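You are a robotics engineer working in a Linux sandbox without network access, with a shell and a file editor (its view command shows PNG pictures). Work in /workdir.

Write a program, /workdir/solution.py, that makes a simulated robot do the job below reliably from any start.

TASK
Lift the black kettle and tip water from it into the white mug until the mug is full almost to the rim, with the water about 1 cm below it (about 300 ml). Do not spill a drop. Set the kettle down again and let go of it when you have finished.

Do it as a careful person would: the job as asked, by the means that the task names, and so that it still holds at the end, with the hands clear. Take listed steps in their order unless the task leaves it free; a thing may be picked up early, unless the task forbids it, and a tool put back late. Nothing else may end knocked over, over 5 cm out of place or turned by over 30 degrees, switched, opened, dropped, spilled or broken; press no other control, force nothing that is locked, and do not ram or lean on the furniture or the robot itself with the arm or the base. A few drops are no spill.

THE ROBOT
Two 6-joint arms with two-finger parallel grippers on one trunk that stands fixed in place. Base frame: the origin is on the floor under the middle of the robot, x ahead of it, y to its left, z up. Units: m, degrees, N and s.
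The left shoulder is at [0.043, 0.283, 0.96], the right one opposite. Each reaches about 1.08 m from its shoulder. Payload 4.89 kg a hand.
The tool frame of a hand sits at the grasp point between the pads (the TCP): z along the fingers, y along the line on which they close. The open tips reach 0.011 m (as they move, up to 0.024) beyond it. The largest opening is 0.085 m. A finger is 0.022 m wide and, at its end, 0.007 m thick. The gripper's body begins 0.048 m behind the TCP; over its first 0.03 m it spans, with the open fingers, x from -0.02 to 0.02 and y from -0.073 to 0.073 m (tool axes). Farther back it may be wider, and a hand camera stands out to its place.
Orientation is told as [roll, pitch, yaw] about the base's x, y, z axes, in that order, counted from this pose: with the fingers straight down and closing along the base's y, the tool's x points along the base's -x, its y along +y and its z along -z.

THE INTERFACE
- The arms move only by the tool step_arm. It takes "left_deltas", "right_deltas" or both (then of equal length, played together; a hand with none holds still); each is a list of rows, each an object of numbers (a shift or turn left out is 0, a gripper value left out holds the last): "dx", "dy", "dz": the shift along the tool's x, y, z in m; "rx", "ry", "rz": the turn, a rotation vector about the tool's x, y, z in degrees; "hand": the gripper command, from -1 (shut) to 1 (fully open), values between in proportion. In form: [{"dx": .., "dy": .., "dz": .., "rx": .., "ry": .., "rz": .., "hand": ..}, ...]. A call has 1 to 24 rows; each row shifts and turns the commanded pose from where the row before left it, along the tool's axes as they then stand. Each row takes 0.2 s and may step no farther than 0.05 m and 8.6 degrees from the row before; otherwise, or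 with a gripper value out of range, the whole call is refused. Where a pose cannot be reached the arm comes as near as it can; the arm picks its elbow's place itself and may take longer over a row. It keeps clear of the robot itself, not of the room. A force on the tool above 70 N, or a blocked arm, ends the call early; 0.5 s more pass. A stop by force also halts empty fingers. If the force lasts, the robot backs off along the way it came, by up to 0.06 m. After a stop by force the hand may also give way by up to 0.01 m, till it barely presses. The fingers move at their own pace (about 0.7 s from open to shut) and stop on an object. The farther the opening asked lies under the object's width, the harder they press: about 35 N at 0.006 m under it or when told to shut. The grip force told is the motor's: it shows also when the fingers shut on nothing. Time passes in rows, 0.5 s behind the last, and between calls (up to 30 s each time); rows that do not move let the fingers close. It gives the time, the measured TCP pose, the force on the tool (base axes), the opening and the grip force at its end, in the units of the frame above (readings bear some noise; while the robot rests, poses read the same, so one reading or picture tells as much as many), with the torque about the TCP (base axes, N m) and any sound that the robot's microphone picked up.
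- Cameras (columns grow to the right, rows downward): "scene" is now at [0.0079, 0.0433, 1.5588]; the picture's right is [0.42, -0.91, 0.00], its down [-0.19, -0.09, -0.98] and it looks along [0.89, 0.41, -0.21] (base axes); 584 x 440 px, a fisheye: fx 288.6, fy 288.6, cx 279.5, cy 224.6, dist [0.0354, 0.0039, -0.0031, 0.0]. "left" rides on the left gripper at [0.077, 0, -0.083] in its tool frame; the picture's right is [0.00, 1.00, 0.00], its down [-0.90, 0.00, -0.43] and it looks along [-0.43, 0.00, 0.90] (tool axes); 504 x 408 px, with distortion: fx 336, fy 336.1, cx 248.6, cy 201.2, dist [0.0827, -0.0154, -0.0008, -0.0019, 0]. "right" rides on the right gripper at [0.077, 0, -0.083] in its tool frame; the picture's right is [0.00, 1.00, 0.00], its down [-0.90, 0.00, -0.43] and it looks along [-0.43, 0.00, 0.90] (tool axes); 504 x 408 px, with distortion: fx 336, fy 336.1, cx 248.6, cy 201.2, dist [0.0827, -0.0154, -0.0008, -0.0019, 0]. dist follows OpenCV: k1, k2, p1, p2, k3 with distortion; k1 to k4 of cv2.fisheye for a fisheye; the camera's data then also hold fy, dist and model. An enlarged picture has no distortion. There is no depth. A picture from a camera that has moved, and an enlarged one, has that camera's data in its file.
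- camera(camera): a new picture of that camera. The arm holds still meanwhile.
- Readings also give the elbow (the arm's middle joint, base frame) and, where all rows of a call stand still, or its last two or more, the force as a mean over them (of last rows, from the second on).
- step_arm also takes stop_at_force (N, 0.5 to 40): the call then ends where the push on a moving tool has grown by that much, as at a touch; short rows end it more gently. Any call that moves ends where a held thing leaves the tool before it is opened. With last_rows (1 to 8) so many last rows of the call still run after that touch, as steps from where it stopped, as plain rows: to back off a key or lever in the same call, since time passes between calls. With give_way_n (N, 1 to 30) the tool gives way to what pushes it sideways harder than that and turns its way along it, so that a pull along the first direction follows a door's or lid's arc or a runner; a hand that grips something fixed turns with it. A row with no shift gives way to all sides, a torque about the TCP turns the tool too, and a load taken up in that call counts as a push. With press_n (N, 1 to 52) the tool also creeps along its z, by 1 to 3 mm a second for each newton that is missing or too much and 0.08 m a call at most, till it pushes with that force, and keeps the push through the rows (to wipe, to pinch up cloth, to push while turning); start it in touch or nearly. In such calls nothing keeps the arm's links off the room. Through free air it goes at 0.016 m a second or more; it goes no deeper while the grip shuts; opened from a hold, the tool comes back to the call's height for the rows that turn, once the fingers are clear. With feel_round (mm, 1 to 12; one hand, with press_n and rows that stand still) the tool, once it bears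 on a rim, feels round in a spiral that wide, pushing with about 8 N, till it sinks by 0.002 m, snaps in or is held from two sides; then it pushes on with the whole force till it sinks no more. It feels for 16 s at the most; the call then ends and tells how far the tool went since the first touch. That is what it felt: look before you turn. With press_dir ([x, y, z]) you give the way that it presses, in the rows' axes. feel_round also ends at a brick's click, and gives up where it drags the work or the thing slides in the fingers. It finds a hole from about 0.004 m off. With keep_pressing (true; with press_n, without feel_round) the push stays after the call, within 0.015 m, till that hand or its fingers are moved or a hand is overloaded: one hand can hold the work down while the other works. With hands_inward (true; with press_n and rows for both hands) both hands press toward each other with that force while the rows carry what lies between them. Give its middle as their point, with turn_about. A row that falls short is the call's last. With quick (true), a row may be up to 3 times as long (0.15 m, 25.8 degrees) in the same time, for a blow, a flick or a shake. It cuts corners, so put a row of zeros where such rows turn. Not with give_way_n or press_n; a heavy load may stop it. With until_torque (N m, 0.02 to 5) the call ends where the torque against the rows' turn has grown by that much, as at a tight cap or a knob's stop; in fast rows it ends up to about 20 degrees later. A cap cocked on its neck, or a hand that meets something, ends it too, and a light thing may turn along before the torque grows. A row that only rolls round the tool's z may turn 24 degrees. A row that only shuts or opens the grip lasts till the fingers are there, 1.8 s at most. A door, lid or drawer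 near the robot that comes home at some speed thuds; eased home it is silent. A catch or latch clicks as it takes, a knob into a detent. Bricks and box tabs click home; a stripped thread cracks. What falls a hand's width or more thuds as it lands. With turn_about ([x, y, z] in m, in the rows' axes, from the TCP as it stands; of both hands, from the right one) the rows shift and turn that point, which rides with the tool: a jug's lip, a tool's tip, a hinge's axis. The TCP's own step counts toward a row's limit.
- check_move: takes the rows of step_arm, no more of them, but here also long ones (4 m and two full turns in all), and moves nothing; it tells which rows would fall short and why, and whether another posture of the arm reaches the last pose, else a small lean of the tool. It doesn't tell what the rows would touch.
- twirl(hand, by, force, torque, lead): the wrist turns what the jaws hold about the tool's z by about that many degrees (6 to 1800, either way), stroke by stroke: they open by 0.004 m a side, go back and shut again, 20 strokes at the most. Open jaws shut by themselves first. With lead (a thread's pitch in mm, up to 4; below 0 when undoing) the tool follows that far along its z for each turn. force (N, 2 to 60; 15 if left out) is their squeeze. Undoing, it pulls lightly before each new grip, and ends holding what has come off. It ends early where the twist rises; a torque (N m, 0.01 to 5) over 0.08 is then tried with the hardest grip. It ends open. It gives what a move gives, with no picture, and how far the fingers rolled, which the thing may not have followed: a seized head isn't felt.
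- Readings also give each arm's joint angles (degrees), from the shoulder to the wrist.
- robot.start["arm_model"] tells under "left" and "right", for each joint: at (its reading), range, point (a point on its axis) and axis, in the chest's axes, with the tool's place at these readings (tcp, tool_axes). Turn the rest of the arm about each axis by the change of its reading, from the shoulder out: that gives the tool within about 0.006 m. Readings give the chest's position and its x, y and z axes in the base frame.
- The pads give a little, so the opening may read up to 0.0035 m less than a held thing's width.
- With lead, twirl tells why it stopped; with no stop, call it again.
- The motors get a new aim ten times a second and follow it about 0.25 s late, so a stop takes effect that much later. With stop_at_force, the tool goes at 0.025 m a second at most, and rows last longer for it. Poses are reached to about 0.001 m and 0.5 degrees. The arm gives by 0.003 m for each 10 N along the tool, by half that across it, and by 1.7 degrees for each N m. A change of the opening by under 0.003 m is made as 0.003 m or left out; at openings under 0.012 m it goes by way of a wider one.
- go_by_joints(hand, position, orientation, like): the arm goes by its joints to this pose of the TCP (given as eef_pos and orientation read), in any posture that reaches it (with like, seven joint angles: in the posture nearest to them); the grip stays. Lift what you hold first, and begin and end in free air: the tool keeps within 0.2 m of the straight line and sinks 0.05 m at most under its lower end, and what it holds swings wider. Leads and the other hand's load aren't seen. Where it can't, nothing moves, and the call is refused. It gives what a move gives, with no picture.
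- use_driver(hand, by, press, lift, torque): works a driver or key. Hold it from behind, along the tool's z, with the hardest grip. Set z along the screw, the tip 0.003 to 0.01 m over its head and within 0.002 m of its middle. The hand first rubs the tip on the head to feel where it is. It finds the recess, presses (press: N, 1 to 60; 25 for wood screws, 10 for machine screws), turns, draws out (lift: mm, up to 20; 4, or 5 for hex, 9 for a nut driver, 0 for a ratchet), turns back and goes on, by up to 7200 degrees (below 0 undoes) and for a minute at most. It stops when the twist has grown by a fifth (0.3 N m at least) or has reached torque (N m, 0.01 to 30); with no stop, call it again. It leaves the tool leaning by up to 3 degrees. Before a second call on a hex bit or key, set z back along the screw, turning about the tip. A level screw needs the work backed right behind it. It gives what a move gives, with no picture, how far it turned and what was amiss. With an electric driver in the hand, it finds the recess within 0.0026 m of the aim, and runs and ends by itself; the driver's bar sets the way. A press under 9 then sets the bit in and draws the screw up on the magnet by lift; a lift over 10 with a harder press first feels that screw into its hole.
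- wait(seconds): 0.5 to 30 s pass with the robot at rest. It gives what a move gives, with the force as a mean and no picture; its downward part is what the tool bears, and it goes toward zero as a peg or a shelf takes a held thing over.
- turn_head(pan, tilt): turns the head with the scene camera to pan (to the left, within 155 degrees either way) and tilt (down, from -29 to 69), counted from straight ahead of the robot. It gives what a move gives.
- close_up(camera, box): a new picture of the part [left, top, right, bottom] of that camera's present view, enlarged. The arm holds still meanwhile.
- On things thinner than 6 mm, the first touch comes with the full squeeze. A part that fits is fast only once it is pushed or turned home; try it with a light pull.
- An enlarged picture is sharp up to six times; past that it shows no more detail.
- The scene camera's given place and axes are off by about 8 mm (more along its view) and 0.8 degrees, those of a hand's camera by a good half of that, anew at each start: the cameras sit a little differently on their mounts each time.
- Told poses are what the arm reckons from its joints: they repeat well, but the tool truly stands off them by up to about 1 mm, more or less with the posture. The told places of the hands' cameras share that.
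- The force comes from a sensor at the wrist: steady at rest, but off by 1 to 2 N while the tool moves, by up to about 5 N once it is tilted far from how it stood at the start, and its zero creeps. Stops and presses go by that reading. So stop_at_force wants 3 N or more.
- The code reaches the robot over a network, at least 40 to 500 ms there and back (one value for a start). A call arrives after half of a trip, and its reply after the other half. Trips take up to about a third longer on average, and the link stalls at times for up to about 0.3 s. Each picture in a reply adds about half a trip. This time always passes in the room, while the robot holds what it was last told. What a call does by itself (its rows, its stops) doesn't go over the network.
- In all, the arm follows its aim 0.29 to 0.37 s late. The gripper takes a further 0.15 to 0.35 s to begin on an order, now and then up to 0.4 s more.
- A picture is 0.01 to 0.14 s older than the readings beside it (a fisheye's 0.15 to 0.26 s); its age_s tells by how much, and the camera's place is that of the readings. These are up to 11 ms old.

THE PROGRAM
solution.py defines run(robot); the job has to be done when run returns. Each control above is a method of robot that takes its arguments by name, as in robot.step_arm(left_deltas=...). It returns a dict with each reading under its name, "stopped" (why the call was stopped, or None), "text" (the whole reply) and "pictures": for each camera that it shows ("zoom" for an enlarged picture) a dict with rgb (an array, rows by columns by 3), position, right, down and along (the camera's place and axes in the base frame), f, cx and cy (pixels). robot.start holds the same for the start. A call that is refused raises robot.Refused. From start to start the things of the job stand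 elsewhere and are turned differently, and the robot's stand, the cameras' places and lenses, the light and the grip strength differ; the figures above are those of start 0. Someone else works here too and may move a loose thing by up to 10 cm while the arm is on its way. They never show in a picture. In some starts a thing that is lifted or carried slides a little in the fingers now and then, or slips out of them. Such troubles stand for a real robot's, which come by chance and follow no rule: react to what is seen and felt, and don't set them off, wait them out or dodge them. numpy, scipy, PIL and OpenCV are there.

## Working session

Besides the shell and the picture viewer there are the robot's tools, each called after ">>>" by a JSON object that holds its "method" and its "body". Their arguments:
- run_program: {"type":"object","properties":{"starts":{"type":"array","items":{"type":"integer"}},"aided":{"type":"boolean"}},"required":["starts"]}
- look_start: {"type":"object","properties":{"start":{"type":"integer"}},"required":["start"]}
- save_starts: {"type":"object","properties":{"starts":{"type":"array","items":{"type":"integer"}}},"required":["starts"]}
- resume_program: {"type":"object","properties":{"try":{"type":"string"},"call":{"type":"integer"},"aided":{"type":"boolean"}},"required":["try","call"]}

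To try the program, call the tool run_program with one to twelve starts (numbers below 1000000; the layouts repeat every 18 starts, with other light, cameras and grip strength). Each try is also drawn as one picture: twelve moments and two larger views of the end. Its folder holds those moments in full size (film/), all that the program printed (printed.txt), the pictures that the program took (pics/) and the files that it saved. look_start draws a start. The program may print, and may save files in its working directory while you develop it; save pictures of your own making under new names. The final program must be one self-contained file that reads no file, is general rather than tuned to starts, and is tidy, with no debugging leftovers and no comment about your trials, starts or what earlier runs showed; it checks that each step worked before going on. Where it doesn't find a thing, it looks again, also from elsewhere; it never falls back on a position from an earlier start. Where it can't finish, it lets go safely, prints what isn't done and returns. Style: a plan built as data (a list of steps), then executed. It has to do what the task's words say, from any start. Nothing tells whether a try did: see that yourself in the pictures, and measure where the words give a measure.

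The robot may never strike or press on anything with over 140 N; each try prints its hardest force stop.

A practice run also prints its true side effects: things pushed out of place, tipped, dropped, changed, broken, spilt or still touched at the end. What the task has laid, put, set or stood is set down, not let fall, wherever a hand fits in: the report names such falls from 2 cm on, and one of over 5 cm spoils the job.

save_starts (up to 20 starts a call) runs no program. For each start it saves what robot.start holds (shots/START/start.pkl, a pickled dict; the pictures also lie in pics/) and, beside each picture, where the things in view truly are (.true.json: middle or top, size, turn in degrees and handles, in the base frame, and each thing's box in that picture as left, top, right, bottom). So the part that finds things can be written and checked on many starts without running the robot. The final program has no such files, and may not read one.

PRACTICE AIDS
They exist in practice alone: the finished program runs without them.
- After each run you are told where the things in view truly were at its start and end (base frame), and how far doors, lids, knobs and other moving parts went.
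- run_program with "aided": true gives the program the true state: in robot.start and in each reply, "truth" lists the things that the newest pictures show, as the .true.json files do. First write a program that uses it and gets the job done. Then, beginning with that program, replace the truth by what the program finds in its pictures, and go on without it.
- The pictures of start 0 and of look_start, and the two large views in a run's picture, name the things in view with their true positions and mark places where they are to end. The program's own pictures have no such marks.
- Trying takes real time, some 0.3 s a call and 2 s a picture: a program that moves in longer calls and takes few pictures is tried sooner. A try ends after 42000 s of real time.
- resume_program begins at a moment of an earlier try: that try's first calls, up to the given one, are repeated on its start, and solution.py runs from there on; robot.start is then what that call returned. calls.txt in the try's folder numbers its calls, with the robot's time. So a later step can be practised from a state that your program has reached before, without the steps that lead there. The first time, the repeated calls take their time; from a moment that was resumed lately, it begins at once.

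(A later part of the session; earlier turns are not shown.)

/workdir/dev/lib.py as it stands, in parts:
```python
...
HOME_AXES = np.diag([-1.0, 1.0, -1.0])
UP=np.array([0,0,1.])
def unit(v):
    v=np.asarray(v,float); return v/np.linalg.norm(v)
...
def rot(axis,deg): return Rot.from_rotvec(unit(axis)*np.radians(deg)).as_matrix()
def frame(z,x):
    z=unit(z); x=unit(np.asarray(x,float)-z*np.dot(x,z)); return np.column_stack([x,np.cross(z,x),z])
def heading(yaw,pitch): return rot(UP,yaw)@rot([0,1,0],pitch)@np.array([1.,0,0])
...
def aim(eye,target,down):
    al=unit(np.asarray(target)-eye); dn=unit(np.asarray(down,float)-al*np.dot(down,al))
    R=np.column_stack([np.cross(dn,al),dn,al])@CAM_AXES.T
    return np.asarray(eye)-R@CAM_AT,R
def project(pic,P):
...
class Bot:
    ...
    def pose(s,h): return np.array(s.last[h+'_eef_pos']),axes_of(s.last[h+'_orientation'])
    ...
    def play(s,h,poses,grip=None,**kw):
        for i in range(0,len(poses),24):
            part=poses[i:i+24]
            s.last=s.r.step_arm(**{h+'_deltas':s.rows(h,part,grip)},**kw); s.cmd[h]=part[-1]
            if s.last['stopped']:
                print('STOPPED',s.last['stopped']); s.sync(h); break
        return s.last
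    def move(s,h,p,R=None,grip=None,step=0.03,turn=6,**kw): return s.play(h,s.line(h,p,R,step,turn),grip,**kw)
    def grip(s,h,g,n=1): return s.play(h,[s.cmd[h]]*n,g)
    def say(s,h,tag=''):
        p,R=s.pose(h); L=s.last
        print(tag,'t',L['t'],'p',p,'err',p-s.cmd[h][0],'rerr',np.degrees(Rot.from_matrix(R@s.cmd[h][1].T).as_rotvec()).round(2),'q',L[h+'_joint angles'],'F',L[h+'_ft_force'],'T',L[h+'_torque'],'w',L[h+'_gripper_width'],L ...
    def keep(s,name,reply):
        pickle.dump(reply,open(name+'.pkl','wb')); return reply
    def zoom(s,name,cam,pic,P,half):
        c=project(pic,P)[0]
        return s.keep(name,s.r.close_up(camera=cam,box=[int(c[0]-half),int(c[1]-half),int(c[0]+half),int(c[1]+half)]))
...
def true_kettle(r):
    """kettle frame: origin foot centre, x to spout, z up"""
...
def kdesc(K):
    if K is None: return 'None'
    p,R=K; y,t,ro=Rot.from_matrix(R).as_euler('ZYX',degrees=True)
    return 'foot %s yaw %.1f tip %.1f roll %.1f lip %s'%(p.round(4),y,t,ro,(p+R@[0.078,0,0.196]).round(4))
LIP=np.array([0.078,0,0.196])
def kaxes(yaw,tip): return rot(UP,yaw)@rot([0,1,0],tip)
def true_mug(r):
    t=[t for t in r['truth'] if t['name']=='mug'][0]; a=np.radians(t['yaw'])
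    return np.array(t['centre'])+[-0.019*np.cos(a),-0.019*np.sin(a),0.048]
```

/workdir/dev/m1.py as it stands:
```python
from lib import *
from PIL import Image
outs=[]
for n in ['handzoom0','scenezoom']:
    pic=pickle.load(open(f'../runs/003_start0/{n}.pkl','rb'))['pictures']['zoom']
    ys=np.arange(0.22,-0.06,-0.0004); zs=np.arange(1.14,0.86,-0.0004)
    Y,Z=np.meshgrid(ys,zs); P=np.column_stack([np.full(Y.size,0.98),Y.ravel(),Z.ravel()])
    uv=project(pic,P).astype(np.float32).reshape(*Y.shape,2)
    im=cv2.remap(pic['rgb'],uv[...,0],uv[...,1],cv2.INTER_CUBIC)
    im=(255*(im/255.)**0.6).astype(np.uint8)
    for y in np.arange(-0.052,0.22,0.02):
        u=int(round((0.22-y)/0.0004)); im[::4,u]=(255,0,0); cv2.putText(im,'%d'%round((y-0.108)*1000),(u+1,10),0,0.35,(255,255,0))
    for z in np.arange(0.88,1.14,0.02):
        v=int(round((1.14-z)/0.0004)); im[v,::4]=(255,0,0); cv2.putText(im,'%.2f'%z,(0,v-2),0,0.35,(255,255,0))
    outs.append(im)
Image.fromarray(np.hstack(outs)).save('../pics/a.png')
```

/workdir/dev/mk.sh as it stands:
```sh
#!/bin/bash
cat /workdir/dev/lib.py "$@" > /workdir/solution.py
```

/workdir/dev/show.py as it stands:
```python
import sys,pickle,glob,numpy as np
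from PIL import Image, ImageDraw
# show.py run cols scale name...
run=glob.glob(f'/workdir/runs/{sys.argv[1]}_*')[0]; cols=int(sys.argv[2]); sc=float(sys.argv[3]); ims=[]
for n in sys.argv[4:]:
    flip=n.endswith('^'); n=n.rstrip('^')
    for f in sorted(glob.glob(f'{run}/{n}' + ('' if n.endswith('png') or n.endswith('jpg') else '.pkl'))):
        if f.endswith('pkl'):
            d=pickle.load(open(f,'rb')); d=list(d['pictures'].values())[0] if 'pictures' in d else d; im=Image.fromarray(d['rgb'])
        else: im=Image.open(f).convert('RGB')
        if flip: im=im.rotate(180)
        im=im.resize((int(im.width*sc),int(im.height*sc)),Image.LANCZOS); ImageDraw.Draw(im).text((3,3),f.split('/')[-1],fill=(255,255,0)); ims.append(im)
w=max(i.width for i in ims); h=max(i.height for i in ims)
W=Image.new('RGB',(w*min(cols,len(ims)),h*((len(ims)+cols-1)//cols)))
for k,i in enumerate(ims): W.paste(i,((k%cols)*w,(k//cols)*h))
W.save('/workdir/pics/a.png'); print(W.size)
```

>>> {"method": "resume_program", "body": {"try": "006_start0", "call": 50, "aided": true}}

```text
start 0: the program ran to its end; ended at 144 s after 59 calls; force stops 0; side effects: kettle tipped; spilled 6 ml or g; kettle is still touched; something was spilt; picture: runs/007_start0/film.png
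truly, at the start (base frame, m): kettle middle [0.98, 0.077, 0.994], turned -90.0 degrees; mug middle [0.831, 0.112, 0.927], turned 82.0 degrees; microwave power dial middle [0.57, 0.397, 1.074], turned to 180.0 degrees (shut 0.0, open 180.0); microwave timer dial middle [0.57, 0.397, 0.977], turned to -0.0 degrees (shut 0.0, open 300.0)
truly, at the end (base frame, m): kettle middle [0.919, -0.001, 1.097], turned -46.0 degrees; mug middle [0.831, 0.112, 0.927], turned 82.0 degrees; kettle lid middle [0.846, 0.074, 1.095], turned to -0.0 degrees (shut 0.0, open 82.0); mug middle [0.76, -0.099, 0.927], turned 40.0 degrees; kettle base middle [0.98, 0.108, 0.891], turned -90.0 degrees; tea tin middle [1.112, -0.099, 1.416], turned -92.0 degrees; microwave power dial middle [0.57, 0.397, 1.074], turned to 180.0 degrees (shut 0.0, open 180.0); microwave timer dial middle [0.57, 0.397, 0.977], turned to -0.0 degrees (shut 0.0, open 300.0); lid middle [1.112, -0.099, 1.467], turned -92.0 degrees; tea tin middle [1.121, -0.235, 1.416], turned -94.0 degrees; mug middle [0.72, -0.229, 0.927], turned 80.0 degrees; worktop joint sample middle [0.88, -0.302, 0.906], turned -90.0 degrees; microwave plug middle [1.168, 0.29, 1.02], turned -90.0 degrees; lid middle [1.121, -0.235, 1.467], turned -94.0 degrees
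truly, parts that move: microwave power dial turns from 0 (shut) to 180 (open) degrees: 180 at the start, 180 to 180 on the way, 180 at the end; microwave timer dial turns from 0 (shut) to 300 (open) degrees: -0 at the start, -0 to -0 on the way, -0 at the end; kettle lid turns from 0 (shut) to 82 (open) degrees: -0 at the start, -0 to -0 on the way, -0 at the end; kettle switch turns from 0 (shut) to 14 (open) degrees: 0 at the start, 0 to 0 on the way, -0 at the end; worktop joint sample loose half slides from 0 (shut) to 6 (open) mm: -0 at the start, -0 to -0 on the way, -0 at the end
 t 64.1 p [0.7513 0.1166 1.1166] err [-0.      0.0008  0.0001] rerr [-0.06  0.13  0.26] q [13.2, 26.2, 0.0, 66.6, 108.8, 89.1, -2.8] F [0.7, -0.2, 0.6] T [0.03, 0.08, 0.05] w 0.0851 0.1
63.0 70.1 [-0.65, -1.17, -11.61] [0.07, 0.49, 0.17] 0.0244 []
    foot [ 0.9851 -0.0638  0.9962] yaw 134.5 tip 63.1 roll -0.3 lip [0.8369 0.0852 1.0152]
64.0 76.8 [0.19, -1.87, -11.48] [0.11, 0.52, 0.31] 0.0244 []
    foot [ 0.9851 -0.0635  0.9994] yaw 133.8 tip 64.1 roll -1.1 lip [0.8369 0.0858 1.0149]
65.0 82.5 [-0.04, -2.42, -11.76] [0.16, 0.52, 0.34] 0.0244 []
    foot [ 0.9848 -0.0649  1.0035] yaw 134.8 tip 65.2 roll -0.0 lip [0.8365 0.0847 1.0149]
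66.0 88.0 [0.67, -2.31, -11.76] [0.18, 0.52, 0.39] 0.0244 []
    foot [ 0.9842 -0.0648  1.0071] yaw 135.3 tip 66.0 roll 0.4 lip [0.8355 0.0846 1.0155]
67.0 93.5 [-0.12, -2.73, -11.23] [0.18, 0.59, 0.41] 0.0244 []
    foot [ 0.9839 -0.0652  1.0112] yaw 135.1 tip 67.0 roll 0.4 lip [0.8353 0.0845 1.0158]
68.0 99.2 [-0.2, -2.13, -11.28] [0.22, 0.61, 0.33] 0.0244 []
    foot [ 0.9836 -0.0649  1.0142] yaw 134.9 tip 67.9 roll 0.1 lip [0.835  0.0848 1.0157]
69.0 104.7 [0.1, -2.06, -11.3] [0.2, 0.66, 0.34] 0.0244 []
    foot [ 0.9838 -0.0654  1.0183] yaw 135.0 tip 69.2 roll 0.3 lip [0.8352 0.0844 1.0148]
70.0 110.4 [-0.04, -2.25, -11.63] [0.23, 0.59, 0.35] 0.0244 []
    foot [ 0.9833 -0.064   1.0206] yaw 135.2 tip 69.6 roll 0.0 lip [0.8336 0.0846 1.0157]
71.0 116.1 [-0.29, -2.42, -12.37] [0.25, 0.51, 0.35] 0.0244 []
    foot [ 0.9837 -0.0641  1.0247] yaw 134.8 tip 70.8 roll -0.2 lip [0.8346 0.0848 1.0155]
72.0 121.6 [0.23, -2.5, -11.41] [0.27, 0.64, 0.35] 0.0244 []
    foot [ 0.9837 -0.0639  1.0288] yaw 133.9 tip 72.0 roll -1.1 lip [0.835  0.0851 1.0151]
73.0 127.3 [-0.1, -2.48, -11.21] [0.29, 0.67, 0.39] 0.0244 []
    foot [ 0.9819 -0.0641  1.032 ] yaw 134.9 tip 72.7 roll -0.0 lip [0.8334 0.0849 1.0159]
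74.0 132.8 [-0.27, -1.75, -11.14] [0.3, 0.67, 0.25] 0.0244 []
    foot [ 0.9815 -0.0634  1.0357] yaw 134.4 tip 73.6 roll -0.6 lip [0.8332 0.0854 1.0161]
75.0 138.6 [-0.26, -2.58, -10.63] [0.31, 0.69, 0.39] 0.0244 []
    foot [ 0.982  -0.0627  1.0394] yaw 133.4 tip 74.8 roll -1.5 lip [0.8341 0.0858 1.0154]
76.0 144.3 [-0.35, -1.95, -10.29] [0.27, 0.75, 0.26] 0.0244 []
    foot [ 0.9813 -0.0621  1.0423] yaw 133.6 tip 75.7 roll -1.3 lip [0.8339 0.0864 1.0153]
```

```bash
cd /workdir; python3 dev/show.py 007 4 0.75 z66^ z68^ z70^ y72^ z72^ y73^ y74^ z74^ y75^ z75^ y76^ z76^
```

```text
(1512, 918)
```

View /workdir/pics/a.png

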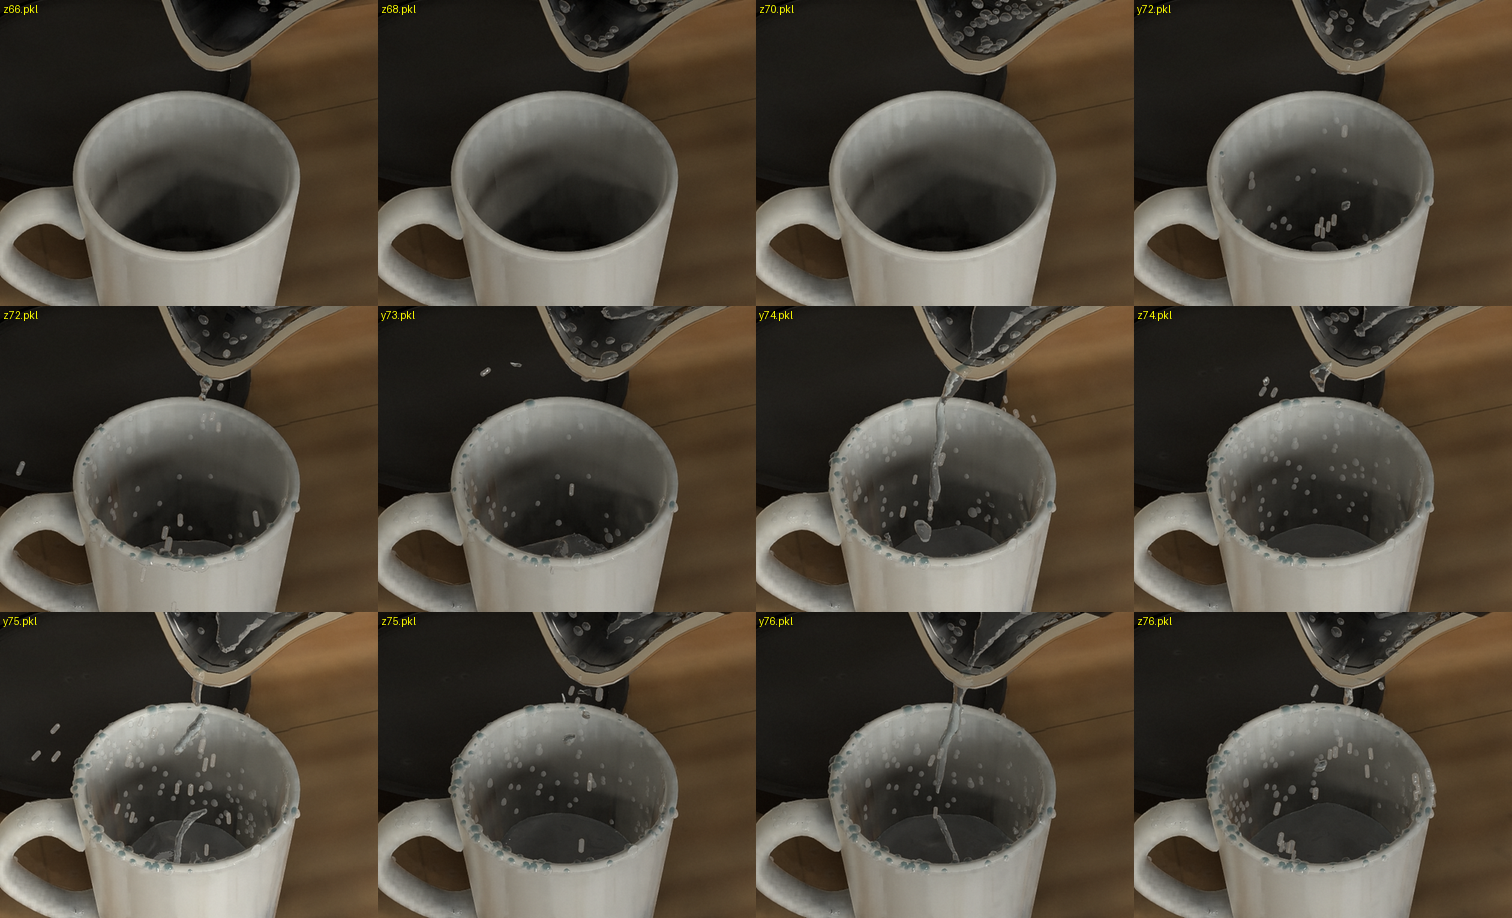

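```bash
cd /workdir/dev; cat > e6.py <<'EOF'
def run(robot):
    b=Bot(robot)
    r=robot.camera(camera='left'); M=true_mug(r)
    P,RK=true_kettle(r); p,R=b.pose('right'); l,Q=R.T@(P+RK@LIP-p),R.T@RK
    def tcp(lip,yaw,tip):
        R=kaxes(yaw,tip)@Q.T; return lip-R@l,R
    yaw=135; d=heading(yaw,0)
    b.move('left',*aim(M+[-0.17,0.05,0.20],M+[0,0,0.0],UP))
    pic=b.keep('full',robot.camera(camera='left'))['pictures']['left']
    def at(tip): return tcp(np.r_[M[:2]-BACK*d[:2],M[2]+HIGH+0.0007*max(0,74-tip)],yaw,tip)
    b.move('right',*at(66),step=0.004,turn=0.5)
    b.zoom('z66','left',pic,M+[0,0,0.01],70)
    t0=66
    for tip in TIPS:
        n=max(1,int(round(abs(tip-t0)/(RATE if tip>t0 else 2.0))))
        b.play('right',[at(t) for t in np.linspace(t0,tip,n+1)[1:]]); t0=tip
        r=b.zoom('z%d'%tip,'left',pic,M+[0,0,0.01],70)
        print(tip,b.last['t'],b.last['right_ft_force'],kdesc(true_kettle(r)))
    robot.wait(seconds=2)
    b.zoom('end','left',pic,M+[0,0,0.01],70)
BACK=0.012; HIGH=0.010; RATE=0.6; TIPS=[74,77,80,83,64]
EOF
./mk.sh e6.py
```

```text
(no output)
```

>>> {"method": "resume_program", "body": {"try": "006_start0", "call": 50, "aided": true}}

```text
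start 0: the program ran to its end; ended at 82 s after 17 calls; force stops 0; side effects: kettle tipped; kettle is still touched; picture: runs/008_start0/film.png
truly, at the start (base frame, m): kettle middle [0.98, 0.077, 0.994], turned -90.0 degrees; mug middle [0.831, 0.112, 0.927], turned 82.0 degrees; microwave power dial middle [0.57, 0.397, 1.074], turned to 180.0 degrees (shut 0.0, open 180.0); microwave timer dial middle [0.57, 0.397, 0.977], turned to -0.0 degrees (shut 0.0, open 300.0)
truly, at the end (base frame, m): kettle middle [0.933, -0.012, 1.049], turned -45.0 degrees; mug middle [0.831, 0.112, 0.927], turned 82.0 degrees; kettle lid middle [0.861, 0.062, 1.067], turned to -0.0 degrees (shut 0.0, open 82.0); kettle base middle [0.98, 0.108, 0.891], turned -90.0 degrees; mug middle [0.76, -0.099, 0.927], turned 40.0 degrees; tea tin middle [1.112, -0.099, 1.416], turned -92.0 degrees; microwave power dial middle [0.57, 0.397, 1.074], turned to 180.0 degrees (shut 0.0, open 180.0); microwave timer dial middle [0.57, 0.397, 0.977], turned to -0.0 degrees (shut 0.0, open 300.0); worktop joint sample middle [0.88, -0.302, 0.906], turned -90.0 degrees; lid middle [1.112, -0.099, 1.467], turned -92.0 degrees; mug middle [0.72, -0.229, 0.927], turned 80.0 degrees; tea tin middle [1.121, -0.235, 1.416], turned -94.0 degrees; microwave plug middle [1.168, 0.29, 1.02], turned -90.0 degrees; lid middle [1.121, -0.235, 1.467], turned -94.0 degrees
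truly, parts that move: microwave power dial turns from 0 (shut) to 180 (open) degrees: 180 at the start, 180 to 180 on the way, 180 at the end; microwave timer dial turns from 0 (shut) to 300 (open) degrees: -0 at the start, -0 to -0 on the way, -0 at the end; kettle lid turns from 0 (shut) to 82 (open) degrees: -0 at the start, -0 to -0 on the way, -0 at the end; kettle switch turns from 0 (shut) to 14 (open) degrees: 0 at the start, 0 to 0 on the way, -0 at the end; worktop joint sample loose half slides from 0 (shut) to 6 (open) mm: -0 at the start, -0 to -0 on the way, -0 at the end
74 70.3 [-0.2, -2.7, -10.7] foot [ 0.984  -0.0624  1.0059] yaw 134.4 tip 73.6 roll -0.6 lip [0.8356 0.0861 0.9862]
77 72.3 [-0.5, -2.5, -10.5] foot [ 0.9843 -0.0624  1.0176] yaw 133.9 tip 77.0 roll -1.1 lip [0.8372 0.0854 0.9858]
80 74.2 [0.3, -3.4, -10.1] foot [ 0.9813 -0.0609  1.0276] yaw 134.6 tip 79.5 roll 0.0 lip [0.8359 0.0864 0.9867]
83 76.2 [-0.7, -3.4, -9.3] foot [ 0.98   -0.0588  1.038 ] yaw 135.1 tip 82.3 roll 0.4 lip [0.8362 0.0868 0.9868]
64 79.1 [-0.2, -1.9, -8.6] foot [ 0.9864 -0.0647  0.9777] yaw 135.3 tip 64.2 roll 0.3 lip [0.8375 0.0841 0.9927]
```

```bash
cd /workdir; python3 dev/show.py 008 4 0.75 z66^ z74^ z77^ z80^ z83^ z64^ end^
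```

```text
(1512, 612)
```

View /workdir/pics/a.png

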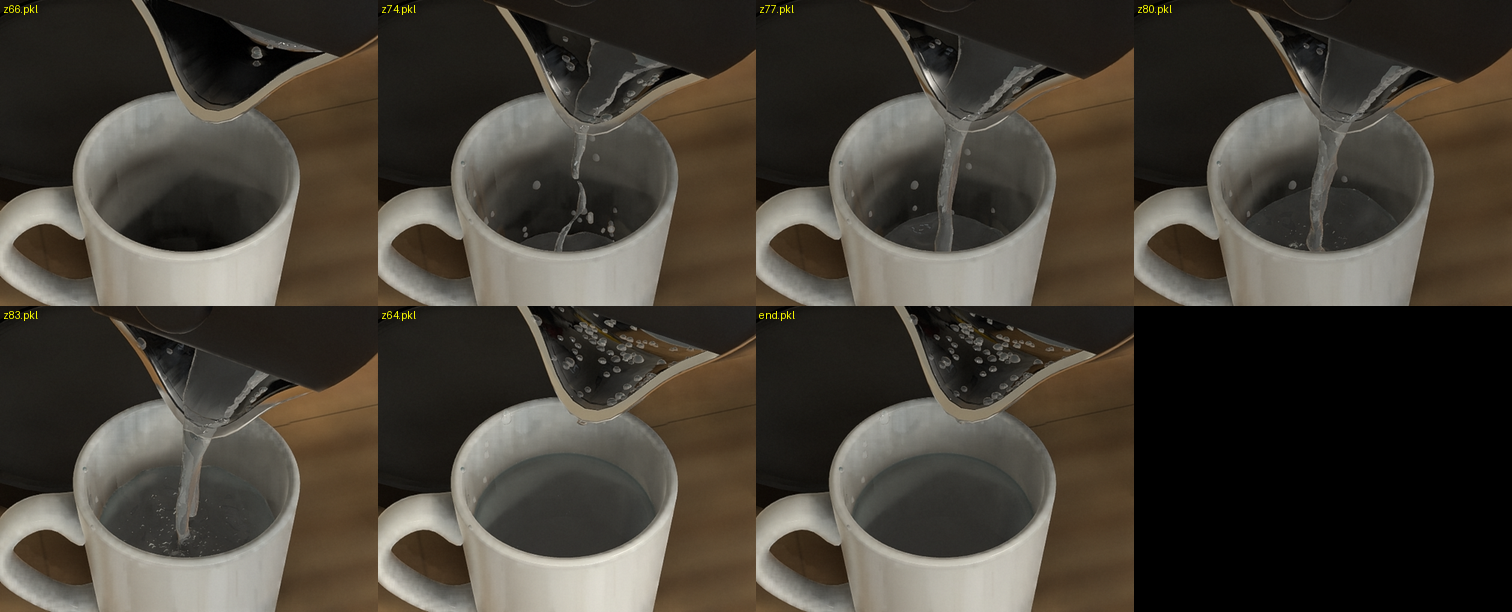

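```bash
cd /workdir; stat -c '%w | %y | %z %n' runs/*/ dev/e*.py dev/m1.py dev/show.py | cut -c1-19,38-57,76-95,111-; cat runs/008_start0/calls.txt | tail -20 | tr '\n' ';'
```

```text
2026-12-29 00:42:11 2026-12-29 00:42:11 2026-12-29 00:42:110 runs/002_start8/
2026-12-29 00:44:54 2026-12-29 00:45:16 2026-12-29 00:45:160 runs/003_start0/
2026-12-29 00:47:22 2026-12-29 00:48:29 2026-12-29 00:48:290 runs/004_start0/
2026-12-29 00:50:08 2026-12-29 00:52:50 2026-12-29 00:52:500 runs/005_start0/
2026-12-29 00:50:09 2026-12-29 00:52:53 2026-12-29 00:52:530 runs/005_start3/
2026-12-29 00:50:10 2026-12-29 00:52:56 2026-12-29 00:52:560 runs/005_start4/
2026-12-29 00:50:09 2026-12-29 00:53:00 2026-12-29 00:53:000 runs/005_start5/
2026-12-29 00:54:05 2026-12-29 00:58:11 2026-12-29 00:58:110 runs/006_start0/
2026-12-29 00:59:55 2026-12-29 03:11:18 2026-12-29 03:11:180 runs/007_start0/
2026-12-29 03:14:33 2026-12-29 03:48:44 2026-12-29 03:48:440 runs/008_start0/
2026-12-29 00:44:23 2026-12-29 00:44:23 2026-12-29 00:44:230 dev/e1.py
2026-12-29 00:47:06 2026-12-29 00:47:06 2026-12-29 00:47:060 dev/e2.py
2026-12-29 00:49:52 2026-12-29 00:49:52 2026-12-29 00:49:520 dev/e3.py
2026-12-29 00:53:49 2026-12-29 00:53:49 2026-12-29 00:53:490 dev/e4.py
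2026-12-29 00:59:18 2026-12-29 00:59:18 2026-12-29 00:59:180 dev/e5.py
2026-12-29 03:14:06 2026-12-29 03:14:06 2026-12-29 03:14:060 dev/e6.py
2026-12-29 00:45:58 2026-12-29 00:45:58 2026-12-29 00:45:580 dev/m1.py
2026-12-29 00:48:46 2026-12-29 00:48:46 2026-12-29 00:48:460 dev/show.py
48 58.9 s close_up;49 60.7 s step_arm;50 62.3 s wait;51 62.4 s camera;52 64.1 s step_arm;53 64.2 s camera;54 66.6 s step_arm;55 66.7 s close_up;56 70.3 s step_arm;57 70.4 s close_up;58 72.3 s step_arm;59 72.4 s close_up;60 74.2 s step_arm;61 74.3 s close_up;62 76.2 s step_arm;63 76.3 s close_up;64 79.1 s step_arm;65 79.2 s close_up;66 81.9 s wait;67 82.0 s close_up;
```

```bash
cd /workdir/dev && df -h /workdir | tail -1
cat > plan.py <<'EOF'
class Kin:
    def __init__(s,start,hand):
        m=start['arm_model'][hand]; k=[i for i,a in enumerate(m['axis']) if np.linalg.norm(a)>0.5]; s.k=k
        s.at=np.array(m['at'])[k]; s.range=np.array(m['range'])[k]; c=np.array(start['chest position'])
        s.point=np.array(m['point'])[k]+c; s.axis=np.array([unit(a) for a in np.array(m['axis'])[k]])
        s.tcp=np.array(m['tcp'])+c; s.R=Rot.from_matrix(np.array(m['tool_axes']).T).as_matrix()
    def fk(s,q):
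        R=np.eye(3); t=np.zeros(3); P=[];A=[]
        for i in range(6):
            P.append(R@s.point[i]+t); A.append(R@s.axis[i])
            Ri=cv2.Rodrigues(s.axis[i]*np.radians(q[i]-s.at[i]))[0]
            t=t+R@(s.point[i]-Ri@s.point[i]); R=R@Ri
        return R@s.tcp+t,R@s.R,np.array(P),np.array(A)
    def ik(s,p,R,q=None):
        q=s.at.copy() if q is None else q
        for _ in range(40):
            pp,RR,P,A=s.fk(q)
            e=np.r_[p-pp,0.3*cv2.Rodrigues(R@RR.T)[0].ravel()]
            if np.linalg.norm(e)<3e-4: return q
            J=np.vstack([np.cross(A,pp-P).T,0.3*A.T])
            d=np.degrees(np.linalg.solve(J.T@J+1e-5*np.eye(6),J.T@e))
            q=np.clip(q+d*min(1,20/np.abs(d).max()),s.range[:,0]+3,s.range[:,1]-3)
        return None
    def balls(s,q):
        p,R,P,A=s.fk(q); z=R[:,2]; W2=p-0.242*z; W1=P[4]; F=P[3]
        seg=[(P[2],F,8),(F+0.03*unit(F-W1),W1,4),(W1+0.03*unit(W1-W2),W2,4),(W2-0.03*z,p-0.085*z,6)]
        B=[np.r_[a+(b-a)*t,0.045] for a,b,n in seg for t in np.linspace(0,1,n)]
        B+=[np.r_[p+R@v[:3],v[3]] for v in np.array([[0,.04,-.04,.033],[0,-.04,-.04,.033],[0,.04,0,.018],[0,-.04,0,.018],[.09,0,-.095,.026]])]
        return np.array(B)
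def ring(r,z,n=24,x=0.0):
    a=np.linspace(0,2*np.pi,n,endpoint=False); return np.column_stack([x+r*np.cos(a),r*np.sin(a),np.full(n,z)])
KHULL=np.vstack([ring(r,z) for r,z in [(0.075,0),(0.078,0.02),(0.075,0.05),(0.072,0.08),(0.069,0.11),(0.067,0.135),(0.064,0.16),(0.061,0.196)]]+[[LIP,[0.071,0,0.178],[-0.062,0.108,0.022],[0.013,0,0.23]]])
def lip_height(xy,R,posts,rim):
    P=(KHULL-LIP)@R.T; floor=np.full(len(P),0.88+0.012)
    for x,y,r,top in posts:
        floor=np.where(np.hypot(P[:,0]+xy[0]-x,P[:,1]+xy[1]-y)<r,np.maximum(floor,top),floor)
    return max((floor-P[:,2]).max(),rim+0.010)
def view(target,az,el,dist,roll=0):
    eye=np.asarray(target)+dist*heading(az,-el); al=unit(target-eye)
    return aim(eye,target,rot(al,roll)@UP)
def gap(A,B): return (np.linalg.norm(A[:,None,:3]-B[None,:,:3],axis=2)-A[:,None,3]-B[None,:,3]).min()
def choose(KR,KL,M,posts,l,Q,verbose=False):
    out=[]
    for yaw in range(60,181,10):
        xy=M[:2]-0.012*heading(yaw,0)[:2]; q=None; balls=[]; hs=[]
        for tip in (35,55,68,80,95):
            RK=kaxes(yaw,tip); z=lip_height(xy,RK,posts,M[2]); hs.append(z-M[2])
            if tip==35: z=max(z,1.0+0.196*np.cos(np.radians(tip)))
            R=RK@Q.T; lip=np.r_[xy,z]; q=KR.ik(lip-R@l,R,q)
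            if q is None or q[2]<18 or not 15<q[4]<160: q=None; break
            balls+= [KR.balls(q),np.array([np.r_[lip+RK@(np.array([0,0,h])-LIP),0.085] for h in (0.04,0.1,0.17)])]
        if q is None: continue
        balls=np.vstack(balls)
        for off in (40,25,10,-10,-25,-40):
            az=yaw+off; pose=view(M,az,45,0.38); ql=KL.ik(*pose)
            if ql is None or az<100: continue
            g=gap(KL.balls(ql),balls)
            cost=(hs[2]-0.01)*1000+max(0,0.06-g)*1000+abs(yaw-130)*0.05+abs(off-25)*0.05
            out.append((round(cost,1),yaw,az,round(g,3),np.round(hs,3)))
    out.sort(key=lambda o:o[0])
    return out
EOF
cat > p1.py <<'EOF'
exec(open('lib.py').read()); exec(open('plan.py').read())
import json
for s in range(18):
    d=pickle.load(open(f'../shots/{s}/start.pkl','rb')); KR=Kin(d,'right'); KL=Kin(d,'left')
    tr=json.load(open(f'../shots/{s}/pics/000_scene.true.json'))['things']
    M=true_mug({'truth':tr}); K=np.array([t['centre'] for t in tr if t['name']=='kettle'][0])+[0,0.031,-0.098]
    by=min(K[1]-0.165,M[1]-0.19)
    posts=[(K[0],K[1],0.10,0.913),(K[0]-0.22,by,0.09,0.99),(M[0],M[1],0.082,M[2]+0.002)]
    RK=kaxes(90,0); R=frame(heading(0,30),-UP); p=K+RK@[-0.121,0,0.157]+0.005*R[:,2]
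    qs=[KR.ik(p+[dx,0,dz],R) for dx,dz in ((0,0),(0,0.02),(-0.02,0.06),(-0.03,0.11))]
    t=time.time(); o=choose(KR,KL,M,posts,R.T@(K+RK@LIP-p),R.T@RK)
    print(s,M.round(2),[None if q is None else int(q[2]) for q in qs],o[0],sorted({x[1] for x in o if x[0]<10}),round(time.time()-t,1))
EOF
python3 p1.py
```

```text
/dev/vda        252G  1.5G   80G   2% /
0 [0.83 0.09 0.98] [39, 37, 41, 39] (np.float64(5.4), 130, 140, np.float64(0.07), array([0.084, 0.028, 0.015, 0.01 , 0.01 ])) [120, 130, 140] 0.2
1 [0.77 0.14 0.98] [10, None, 17, 12] (np.float64(11.3), 150, 160, np.float64(0.07), array([0.152, 0.066, 0.02 , 0.01 , 0.01 ])) [] 0.1
2 [0.76 0.03 0.98] [28, 26, 31, 29] (np.float64(6.9), 160, 170, np.float64(0.07), array([0.076, 0.04 , 0.015, 0.01 , 0.01 ])) [160] 0.1
3 [ 0.68 -0.03  0.98] [47, 46, 49, 47] (np.float64(7.4), 170, 180, np.float64(0.07), array([0.076, 0.028, 0.015, 0.01 , 0.01 ])) [170, 180] 0.2
4 [0.66 0.08 0.98] [48, 46, 49, 47] (np.float64(7.4), 170, 180, np.float64(0.07), array([0.076, 0.028, 0.015, 0.01 , 0.01 ])) [170, 180] 0.1
5 [0.72 0.02 0.98] [38, 36, 40, 38] (np.float64(7.4), 170, 180, np.float64(0.07), array([0.076, 0.028, 0.015, 0.01 , 0.01 ])) [170, 180] 0.2
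6 [ 0.82 -0.01  0.98] [48, 46, 49, 47] (np.float64(5.4), 130, 140, np.float64(0.07), array([0.076, 0.028, 0.015, 0.01 , 0.01 ])) [130, 140, 150] 0.2
7 [0.73 0.13 0.98] [47, 46, 49, 47] (np.float64(6.4), 150, 160, np.float64(0.07), array([0.076, 0.048, 0.015, 0.01 , 0.01 ])) [150, 160] 0.1
8 [0.63 0.01 0.98] [47, 46, 49, 47] (np.float64(7.4), 170, 180, np.float64(0.07), array([0.114, 0.028, 0.015, 0.01 , 0.01 ])) [170, 180] 0.1
9 [0.74 0.04 0.98] [39, 37, 41, 39] (np.float64(6.4), 150, 160, np.float64(0.07), array([0.101, 0.028, 0.015, 0.01 , 0.01 ])) [150, 160, 170] 0.2
10 [0.74 0.05 0.98] [28, 26, 31, 29] (np.float64(6.9), 160, 170, np.float64(0.07), array([0.126, 0.033, 0.015, 0.01 , 0.01 ])) [160, 170] 0.2
11 [ 0.78 -0.02  0.98] [47, 46, 49, 47] (np.float64(5.9), 140, 150, np.float64(0.07), array([0.076, 0.028, 0.015, 0.01 , 0.01 ])) [140, 150, 160] 0.2
12 [0.7  0.06 0.98] [10, None, 17, 12] (np.float64(7.4), 170, 180, np.float64(0.07), array([0.076, 0.028, 0.015, 0.01 , 0.01 ])) [170, 180] 0.1
13 [ 0.84 -0.04  0.98] [38, 36, 40, 38] (np.float64(5.9), 140, 150, np.float64(0.07), array([0.076, 0.028, 0.015, 0.01 , 0.01 ])) [140, 150] 0.2
14 [ 0.74 -0.08  0.98] [39, 37, 41, 39] (np.float64(6.4), 150, 160, np.float64(0.07), array([0.101, 0.028, 0.015, 0.01 , 0.01 ])) [150, 160, 170, 180] 0.2
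15 [0.67 0.01 0.98] [54, 53, 56, 54] (np.float64(7.4), 170, 180, np.float64(0.07), array([0.076, 0.028, 0.015, 0.01 , 0.01 ])) [170, 180] 0.1
16 [0.71 0.02 0.98] [47, 46, 49, 47] (np.float64(6.9), 160, 170, np.float64(0.07), array([0.076, 0.03 , 0.015, 0.01 , 0.01 ])) [160, 170, 180] 0.2
17 [0.77 0.06 0.98] [54, 53, 56, 54] (np.float64(5.9), 140, 150, np.float64(0.07), array([0.095, 0.048, 0.015, 0.01 , 0.01 ])) [140, 150, 160] 0.2
```

```bash
cd /workdir/dev && cat > e7.py <<'EOF'
def run(robot):
    b=Bot(robot); KR=Kin(robot.start,'right'); KL=Kin(robot.start,'left'); data=[]
    def rec(tag,r):
        pic=dict(list(r['pictures'].values())[0]); pic['png']=cv2.imencode('.png',pic.pop('rgb'))[1]
        data.append(dict(tag=tag,pic=pic,truth=r['truth'],read={k:v for k,v in b.last.items() if k not in('pictures','text','truth','arm_model')}))
        pickle.dump(data,open('data.pkl','wb')); return r
    def full(tag,cam='left'): return rec(tag,robot.camera(camera=cam))
    def zoom(tag,pic,P,rad,cam='left'):
        c=project(pic,P)[0]; h=rad*pic['f']/np.linalg.norm(P-pic['position']); H,W=pic['rgb'].shape[:2]
        return rec(tag,robot.close_up(camera=cam,box=[int(max(0,c[0]-h)),int(max(0,c[1]-h)),int(min(W,c[0]+h)),int(min(H,c[1]+h))]))
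    D=HOME_AXES
    b.move('left',[0.36,0.42,1.30],D,step=0.045); b.move('right',[0.33,-0.40,1.27],D,step=0.045)
    b.last=robot.turn_head(pan=-3,tilt=36)
    r=full('scene','scene'); sp=r['pictures']['scene']
    r=rec('scenez',robot.close_up(camera='scene',box=[160,120,440,330]))
    def mugs(r):
        out=[]
        for t in r['truth']:
            if t['name']=='mug':
                a=np.radians(t['yaw']); out.append(np.array(t['centre'])+[-0.019*np.cos(a),-0.019*np.sin(a),0.048])
        return out
    M=true_mug(r); P,RK=true_kettle(r); P0=P.copy()
    for i,(T,az,el,d,roll) in enumerate([(M,180,45,0.38,0),(M,125,50,0.38,0),(M,215,60,0.29,0),(P+0.1*UP,135,32,0.42,0),(P+0.1*UP,165,30,0.45,0)]):
        b.move('left',*view(T,az,el,d,roll),step=0.04,turn=7)
        r=full(f'v{i}'); pic=r['pictures']['left']
        zoom(f'v{i}m',pic,M,0.075)
        if i>=3: r=zoom(f'v{i}k',pic,P+0.11*UP,0.17)
    kpic=pic
    def kz(tag,P,RK):
        r=zoom(tag,kpic,P+0.11*RK[:,2],0.17); K=true_kettle(r); print(tag,b.last['t'],kdesc(K),b.last['right_gripper_width'],b.last['right_grip_force'],b.last['right_ft_force']); return K
    P,RK=true_kettle(r)
    yaw0=np.degrees(np.arctan2(RK[1,0],RK[0,0]))
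    for psi in (0,5,10,15,20,25):
        R=frame(heading(yaw0-90+psi,30),-UP); G=P+RK@[-0.121,0,0.157]+0.005*R[:,2]; q=KR.ik(G+0.02*UP,R)
        if q is not None and q[2]>15: break
    b.move('right',G-0.2*R[:,2]+0.03*UP,R,grip=0.1,step=0.04)
    b.move('right',G-0.07*R[:,2]); full('rpre','right')
    P2,RK2=kz('pre',P,RK); G+=P2-P; P=P2
    b.move('right',G-0.07*R[:,2]); b.move('right',G,step=0.012)
    b.last=robot.wait(seconds=0.6); F0=np.array(b.last['right_mean force'])
    b.grip('right',-1); kz('shut',P,RK); full('rshut','right')
    b.move('right',G+0.02*UP,step=0.004); b.last=robot.wait(seconds=0.6); print('psi',psi,'weight',np.array(b.last['right_mean force'])-F0)
    kz('up2',P+0.02*UP,RK)
    b.move('right',G+[-0.015,0,0.06],step=0.01); b.move('right',G+[-0.03,0,0.115],step=0.012)
    P,RK=kz('up',P+[-0.03,0,0.115],RK); r=zoom('base',kpic,P0,0.13); full('rup','right')
    def inhand(P,RK):
        p,R=b.pose('right'); return R.T@(P+RK@LIP-p),R.T@RK
    l,Q=inhand(P,RK)
    r=full('scene2','scene'); ms=mugs(r); 
    M=true_mug(r); others=[m for m in mugs(data[1]) [1:]]
    posts=[(P0[0],P0[1],0.10,0.913),(M[0],M[1],0.045,M[2]+0.008),(M[0],M[1],0.082,M[2]+0.002)]+[(m[0],m[1],0.09,0.99) for m in others]
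    c=choose(KR,KL,M,posts,l,Q)[0]; print(c); yaw,az=c[1:3]; xy=M[:2]-0.012*heading(yaw,0)[:2]
    def tcp(lip,yaw,tip):
        R=kaxes(yaw,tip)@Q.T; return lip-R@l,R
    def over(tip,extra): return tcp(np.r_[xy,lip_height(xy,kaxes(yaw,tip),posts,M[2])+extra],yaw,tip)
    b.move('left',*view(M+0.06*UP,az,42,0.46),step=0.04,turn=7)
    high=tcp(np.r_[xy,1.0+0.196*np.cos(np.radians(35))],yaw,35)
    b.move('right',*high,step=0.012,turn=3); b.say('right','high')
    b.move('right',*over(52,0.03),step=0.006,turn=2); b.say('right','52')
    for i,(T,a,el,d) in enumerate([(M+0.08*UP,az+(40 if az<165 else -40),35,0.45),(M,az,45,0.38)]):
        pose=view(T,a,el,d); g=gap(KL.balls(KL.ik(*pose)),KR.balls(KR.ik(*b.cmd['right']))); print('gap',g)
        if g<0.03: continue
        b.move('left',*pose,step=0.04,turn=7); r=full(f'p{i}'); kpic=r['pictures']['left']
        p,R=b.pose('right'); RK=R@Q; P=p+R@l-RK@LIP
        P,RK=kz(f'p{i}k',P,RK); zoom(f'p{i}m',kpic,M+0.01*UP,0.075)
    l,Q=inhand(P,RK); full('rp','right')
    b.move('left',*view(M+0.06*UP,az,42,0.46),step=0.04,turn=7)
    b.move('right',*high,step=0.008,turn=2)
    b.move('right',*tcp(P0+[-0.03,0,0.115]+kaxes(yaw0,0)@LIP,yaw0+5,0),step=0.012,turn=3); b.say('right','back')
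    b.move('left',*view(P0+0.1*UP,165,30,0.45),step=0.04,turn=7); kpic=full('b')['pictures']['left']
    P,RK=kz('back',P0+[-0.03,0,0.115],kaxes(90,0)); l,Q=inhand(P,RK)
    def place(dx,dz): return tcp(P0+[dx,0,dz]+kaxes(yaw0+5,0)@LIP,yaw0+5,0)
    b.move('right',*place(-0.015,0.06),step=0.01,turn=2); b.move('right',*place(0,0.02),step=0.008,turn=2); b.say('right','hover')
    P,RK=kz('hover',P0+0.02*UP,kaxes(90,0)); l,Q=inhand(P,RK)
    b.move('right',*place(0,0.012),step=0.004,turn=1)
    b.move('right',*place(0,-0.008),step=0.002,turn=1,stop_at_force=8); b.say('right','down')
    kz('down',P0,kaxes(90,0))
    b.grip('right',0.1); p,R=b.cmd['right']; b.move('right',p-0.1*R[:,2],step=0.015)
    kz('end',P0,kaxes(90,0))
EOF
./mk.sh plan.py e7.py
```

```text
(no output)
```

>>> {"method": "run_program", "body": {"starts": [1,2,6,7,8,9], "aided": true}}

```text
start 1: the program crashed; ended at 6 s after 5 calls; force stops 0; side effects: none; picture: runs/009_start1/film.png
truly, at the start (base frame, m): kettle middle [1.03, 0.077, 0.994], turned -90.0 degrees; mug middle [0.792, 0.141, 0.927], turned 17.0 degrees; microwave power dial middle [0.62, 0.397, 1.074], turned to 180.0 degrees (shut 0.0, open 180.0); microwave timer dial middle [0.62, 0.397, 0.977], turned to -0.0 degrees (shut 0.0, open 300.0)
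truly, at the end (base frame, m): kettle middle [1.03, 0.077, 0.994], turned -90.0 degrees; mug middle [0.792, 0.141, 0.927], turned 17.0 degrees; microwave power dial middle [0.62, 0.397, 1.074], turned to 180.0 degrees (shut 0.0, open 180.0); microwave timer dial middle [0.62, 0.397, 0.977], turned to -0.0 degrees (shut 0.0, open 300.0)
truly, parts that move: microwave power dial turns from 0 (shut) to 180 (open) degrees: 180 at the start, 180 to 180 on the way, 180 at the end; microwave timer dial turns from 0 (shut) to 300 (open) degrees: -0 at the start, -0 to -0 on the way, -0 at the end
Traceback (most recent call last):
  File "solution.py", line 176, in run
    M=true_mug(r); P,RK=true_kettle(r); P0=P.copy()
                   ^^^^
TypeError: cannot unpack non-iterable NoneType object

start 2: the program crashed; ended at 5 s after 5 calls; force stops 0; side effects: none; picture: runs/009_start2/film.png
truly, at the start (base frame, m): kettle middle [1.03, 0.027, 0.994], turned -90.0 degrees; mug middle [0.775, 0.016, 0.927], turned -55.0 degrees; microwave power dial middle [0.62, 0.347, 1.074], turned to 180.0 degrees (shut 0.0, open 180.0); microwave timer dial middle [0.62, 0.347, 0.977], turned to -0.0 degrees (shut 0.0, open 300.0); microwave door middle [0.648, 0.576, 1.021], turned to 0.0 degrees (shut 0.0, open 100.0)
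truly, at the end (base frame, m): kettle middle [1.03, 0.027, 0.994], turned -90.0 degrees; mug middle [0.775, 0.016, 0.927], turned -55.0 degrees; microwave power dial middle [0.62, 0.347, 1.074], turned to 180.0 degrees (shut 0.0, open 180.0); microwave timer dial middle [0.62, 0.347, 0.977], turned to -0.0 degrees (shut 0.0, open 300.0); microwave door middle [0.648, 0.576, 1.021], turned to 0.0 degrees (shut 0.0, open 100.0)
truly, parts that move: microwave power dial turns from 0 (shut) to 180 (open) degrees: 180 at the start, 180 to 180 on the way, 180 at the end; microwave timer dial turns from 0 (shut) to 300 (open) degrees: -0 at the start, -0 to -0 on the way, -0 at the end; microwave door turns from 0 (shut) to 100 (open) degrees: 0 at the start, 0 to 0 on the way, 0 at the end
Traceback (most recent call last):
  File "solution.py", line 176, in run
    M=true_mug(r); P,RK=true_kettle(r); P0=P.copy()
                   ^^^^
TypeError: cannot unpack non-iterable NoneType object

start 6: the program crashed; ended at 7 s after 5 calls; force stops 0; side effects: none; picture: runs/009_start6/film.png
truly, at the start (base frame, m): kettle middle [0.98, 0.027, 0.994], turned -90.0 degrees; mug middle [0.823, -0.024, 0.927], turned -74.0 degrees; microwave power dial middle [0.57, 0.347, 1.074], turned to 180.0 degrees (shut 0.0, open 180.0); microwave timer dial middle [0.57, 0.347, 0.977], turned to -0.0 degrees (shut 0.0, open 300.0)
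truly, at the end (base frame, m): kettle middle [0.98, 0.027, 0.994], turned -90.0 degrees; mug middle [0.823, -0.024, 0.927], turned -74.0 degrees; microwave power dial middle [0.57, 0.347, 1.074], turned to 180.0 degrees (shut 0.0, open 180.0); microwave timer dial middle [0.57, 0.347, 0.977], turned to -0.0 degrees (shut 0.0, open 300.0); microwave door middle [0.598, 0.576, 1.021], turned to 0.0 degrees (shut 0.0, open 100.0)
truly, parts that move: microwave power dial turns from 0 (shut) to 180 (open) degrees: 180 at the start, 180 to 180 on the way, 180 at the end; microwave timer dial turns from 0 (shut) to 300 (open) degrees: -0 at the start, -0 to -0 on the way, -0 at the end; microwave door turns from 0 (shut) to 100 (open) degrees: 0 at the start, 0 to 0 on the way, 0 at the end
Traceback (most recent call last):
  File "solution.py", line 176, in run
    M=true_mug(r); P,RK=true_kettle(r); P0=P.copy()
                   ^^^^
TypeError: cannot unpack non-iterable NoneType object

start 7: the program crashed; ended at 7 s after 5 calls; force stops 0; side effects: none; picture: runs/009_start7/film.png
truly, at the start (base frame, m): kettle middle [0.98, 0.027, 0.994], turned -90.0 degrees; mug middle [0.714, 0.131, 0.927], turned 165.0 degrees; microwave power dial middle [0.57, 0.347, 1.074], turned to 180.0 degrees (shut 0.0, open 180.0); microwave timer dial middle [0.57, 0.347, 0.977], turned to -0.0 degrees (shut 0.0, open 300.0)
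truly, at the end (base frame, m): kettle middle [0.98, 0.027, 0.994], turned -90.0 degrees; mug middle [0.714, 0.131, 0.927], turned 165.0 degrees; microwave power dial middle [0.57, 0.347, 1.074], turned to 180.0 degrees (shut 0.0, open 180.0); microwave timer dial middle [0.57, 0.347, 0.977], turned to -0.0 degrees (shut 0.0, open 300.0); microwave door middle [0.598, 0.576, 1.021], turned to 0.0 degrees (shut 0.0, open 100.0)
truly, parts that move: microwave power dial turns from 0 (shut) to 180 (open) degrees: 180 at the start, 180 to 180 on the way, 180 at the end; microwave timer dial turns from 0 (shut) to 300 (open) degrees: -0 at the start, -0 to -0 on the way, -0 at the end; microwave door turns from 0 (shut) to 100 (open) degrees: 0 at the start, 0 to 0 on the way, 0 at the end
Traceback (most recent call last):
  File "solution.py", line 176, in run
    M=true_mug(r); P,RK=true_kettle(r); P0=P.copy()
                   ^^^^
TypeError: cannot unpack non-iterable NoneType object

start 8: the program crashed; ended at 5 s after 5 calls; force stops 0; side effects: none; picture: runs/009_start8/film.png
truly, at the start (base frame, m): kettle middle [0.98, 0.027, 0.994], turned -90.0 degrees; mug middle [0.651, 0.0, 0.927], turned -32.0 degrees; microwave power dial middle [0.57, 0.347, 1.074], turned to 180.0 degrees (shut 0.0, open 180.0); microwave timer dial middle [0.57, 0.347, 0.977], turned to -0.0 degrees (shut 0.0, open 300.0); mug middle [0.72, -0.318, 0.927], turned 80.0 degrees; mug middle [0.76, -0.188, 0.927], turned 40.0 degrees
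truly, at the end (base frame, m): kettle middle [0.98, 0.027, 0.994], turned -90.0 degrees; mug middle [0.651, 0.0, 0.927], turned -32.0 degrees; microwave power dial middle [0.57, 0.347, 1.074], turned to 180.0 degrees (shut 0.0, open 180.0); microwave timer dial middle [0.57, 0.347, 0.977], turned to -0.0 degrees (shut 0.0, open 300.0); microwave door middle [0.598, 0.576, 1.021], turned to 0.0 degrees (shut 0.0, open 100.0)
truly, parts that move: microwave power dial turns from 0 (shut) to 180 (open) degrees: 180 at the start, 180 to 180 on the way, 180 at the end; microwave timer dial turns from 0 (shut) to 300 (open) degrees: -0 at the start, -0 to -0 on the way, -0 at the end; microwave door turns from 0 (shut) to 100 (open) degrees: 0 at the start, 0 to 0 on the way, 0 at the end
Traceback (most recent call last):
  File "solution.py", line 176, in run
    M=true_mug(r); P,RK=true_kettle(r); P0=P.copy()
                   ^^^^
TypeError: cannot unpack non-iterable NoneType object

start 9: the program crashed; ended at 7 s after 5 calls; force stops 0; side effects: none; picture: runs/009_start9/film.png
truly, at the start (base frame, m): kettle middle [0.98, 0.077, 0.994], turned -90.0 degrees; mug middle [0.728, 0.058, 0.927], turned 133.0 degrees; microwave power dial middle [0.57, 0.397, 1.074], turned to 180.0 degrees (shut 0.0, open 180.0); microwave timer dial middle [0.57, 0.397, 0.977], turned to -0.0 degrees (shut 0.0, open 300.0); microwave door middle [0.598, 0.626, 1.021], turned to 0.0 degrees (shut 0.0, open 100.0)
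truly, at the end (base frame, m): kettle middle [0.98, 0.077, 0.994], turned -90.0 degrees; mug middle [0.728, 0.058, 0.927], turned 133.0 degrees; microwave power dial middle [0.57, 0.397, 1.074], turned to 180.0 degrees (shut 0.0, open 180.0); microwave timer dial middle [0.57, 0.397, 0.977], turned to -0.0 degrees (shut 0.0, open 300.0); microwave door middle [0.598, 0.626, 1.021], turned to 0.0 degrees (shut 0.0, open 100.0)
truly, parts that move: microwave power dial turns from 0 (shut) to 180 (open) degrees: 180 at the start, 180 to 180 on the way, 180 at the end; microwave timer dial turns from 0 (shut) to 300 (open) degrees: -0 at the start, -0 to -0 on the way, -0 at the end; microwave door turns from 0 (shut) to 100 (open) degrees: 0 at the start, 0 to 0 on the way, 0 at the end
Traceback (most recent call last):
  File "solution.py", line 176, in run
    M=true_mug(r); P,RK=true_kettle(r); P0=P.copy()
                   ^^^^
TypeError: cannot unpack non-iterable NoneType object
```

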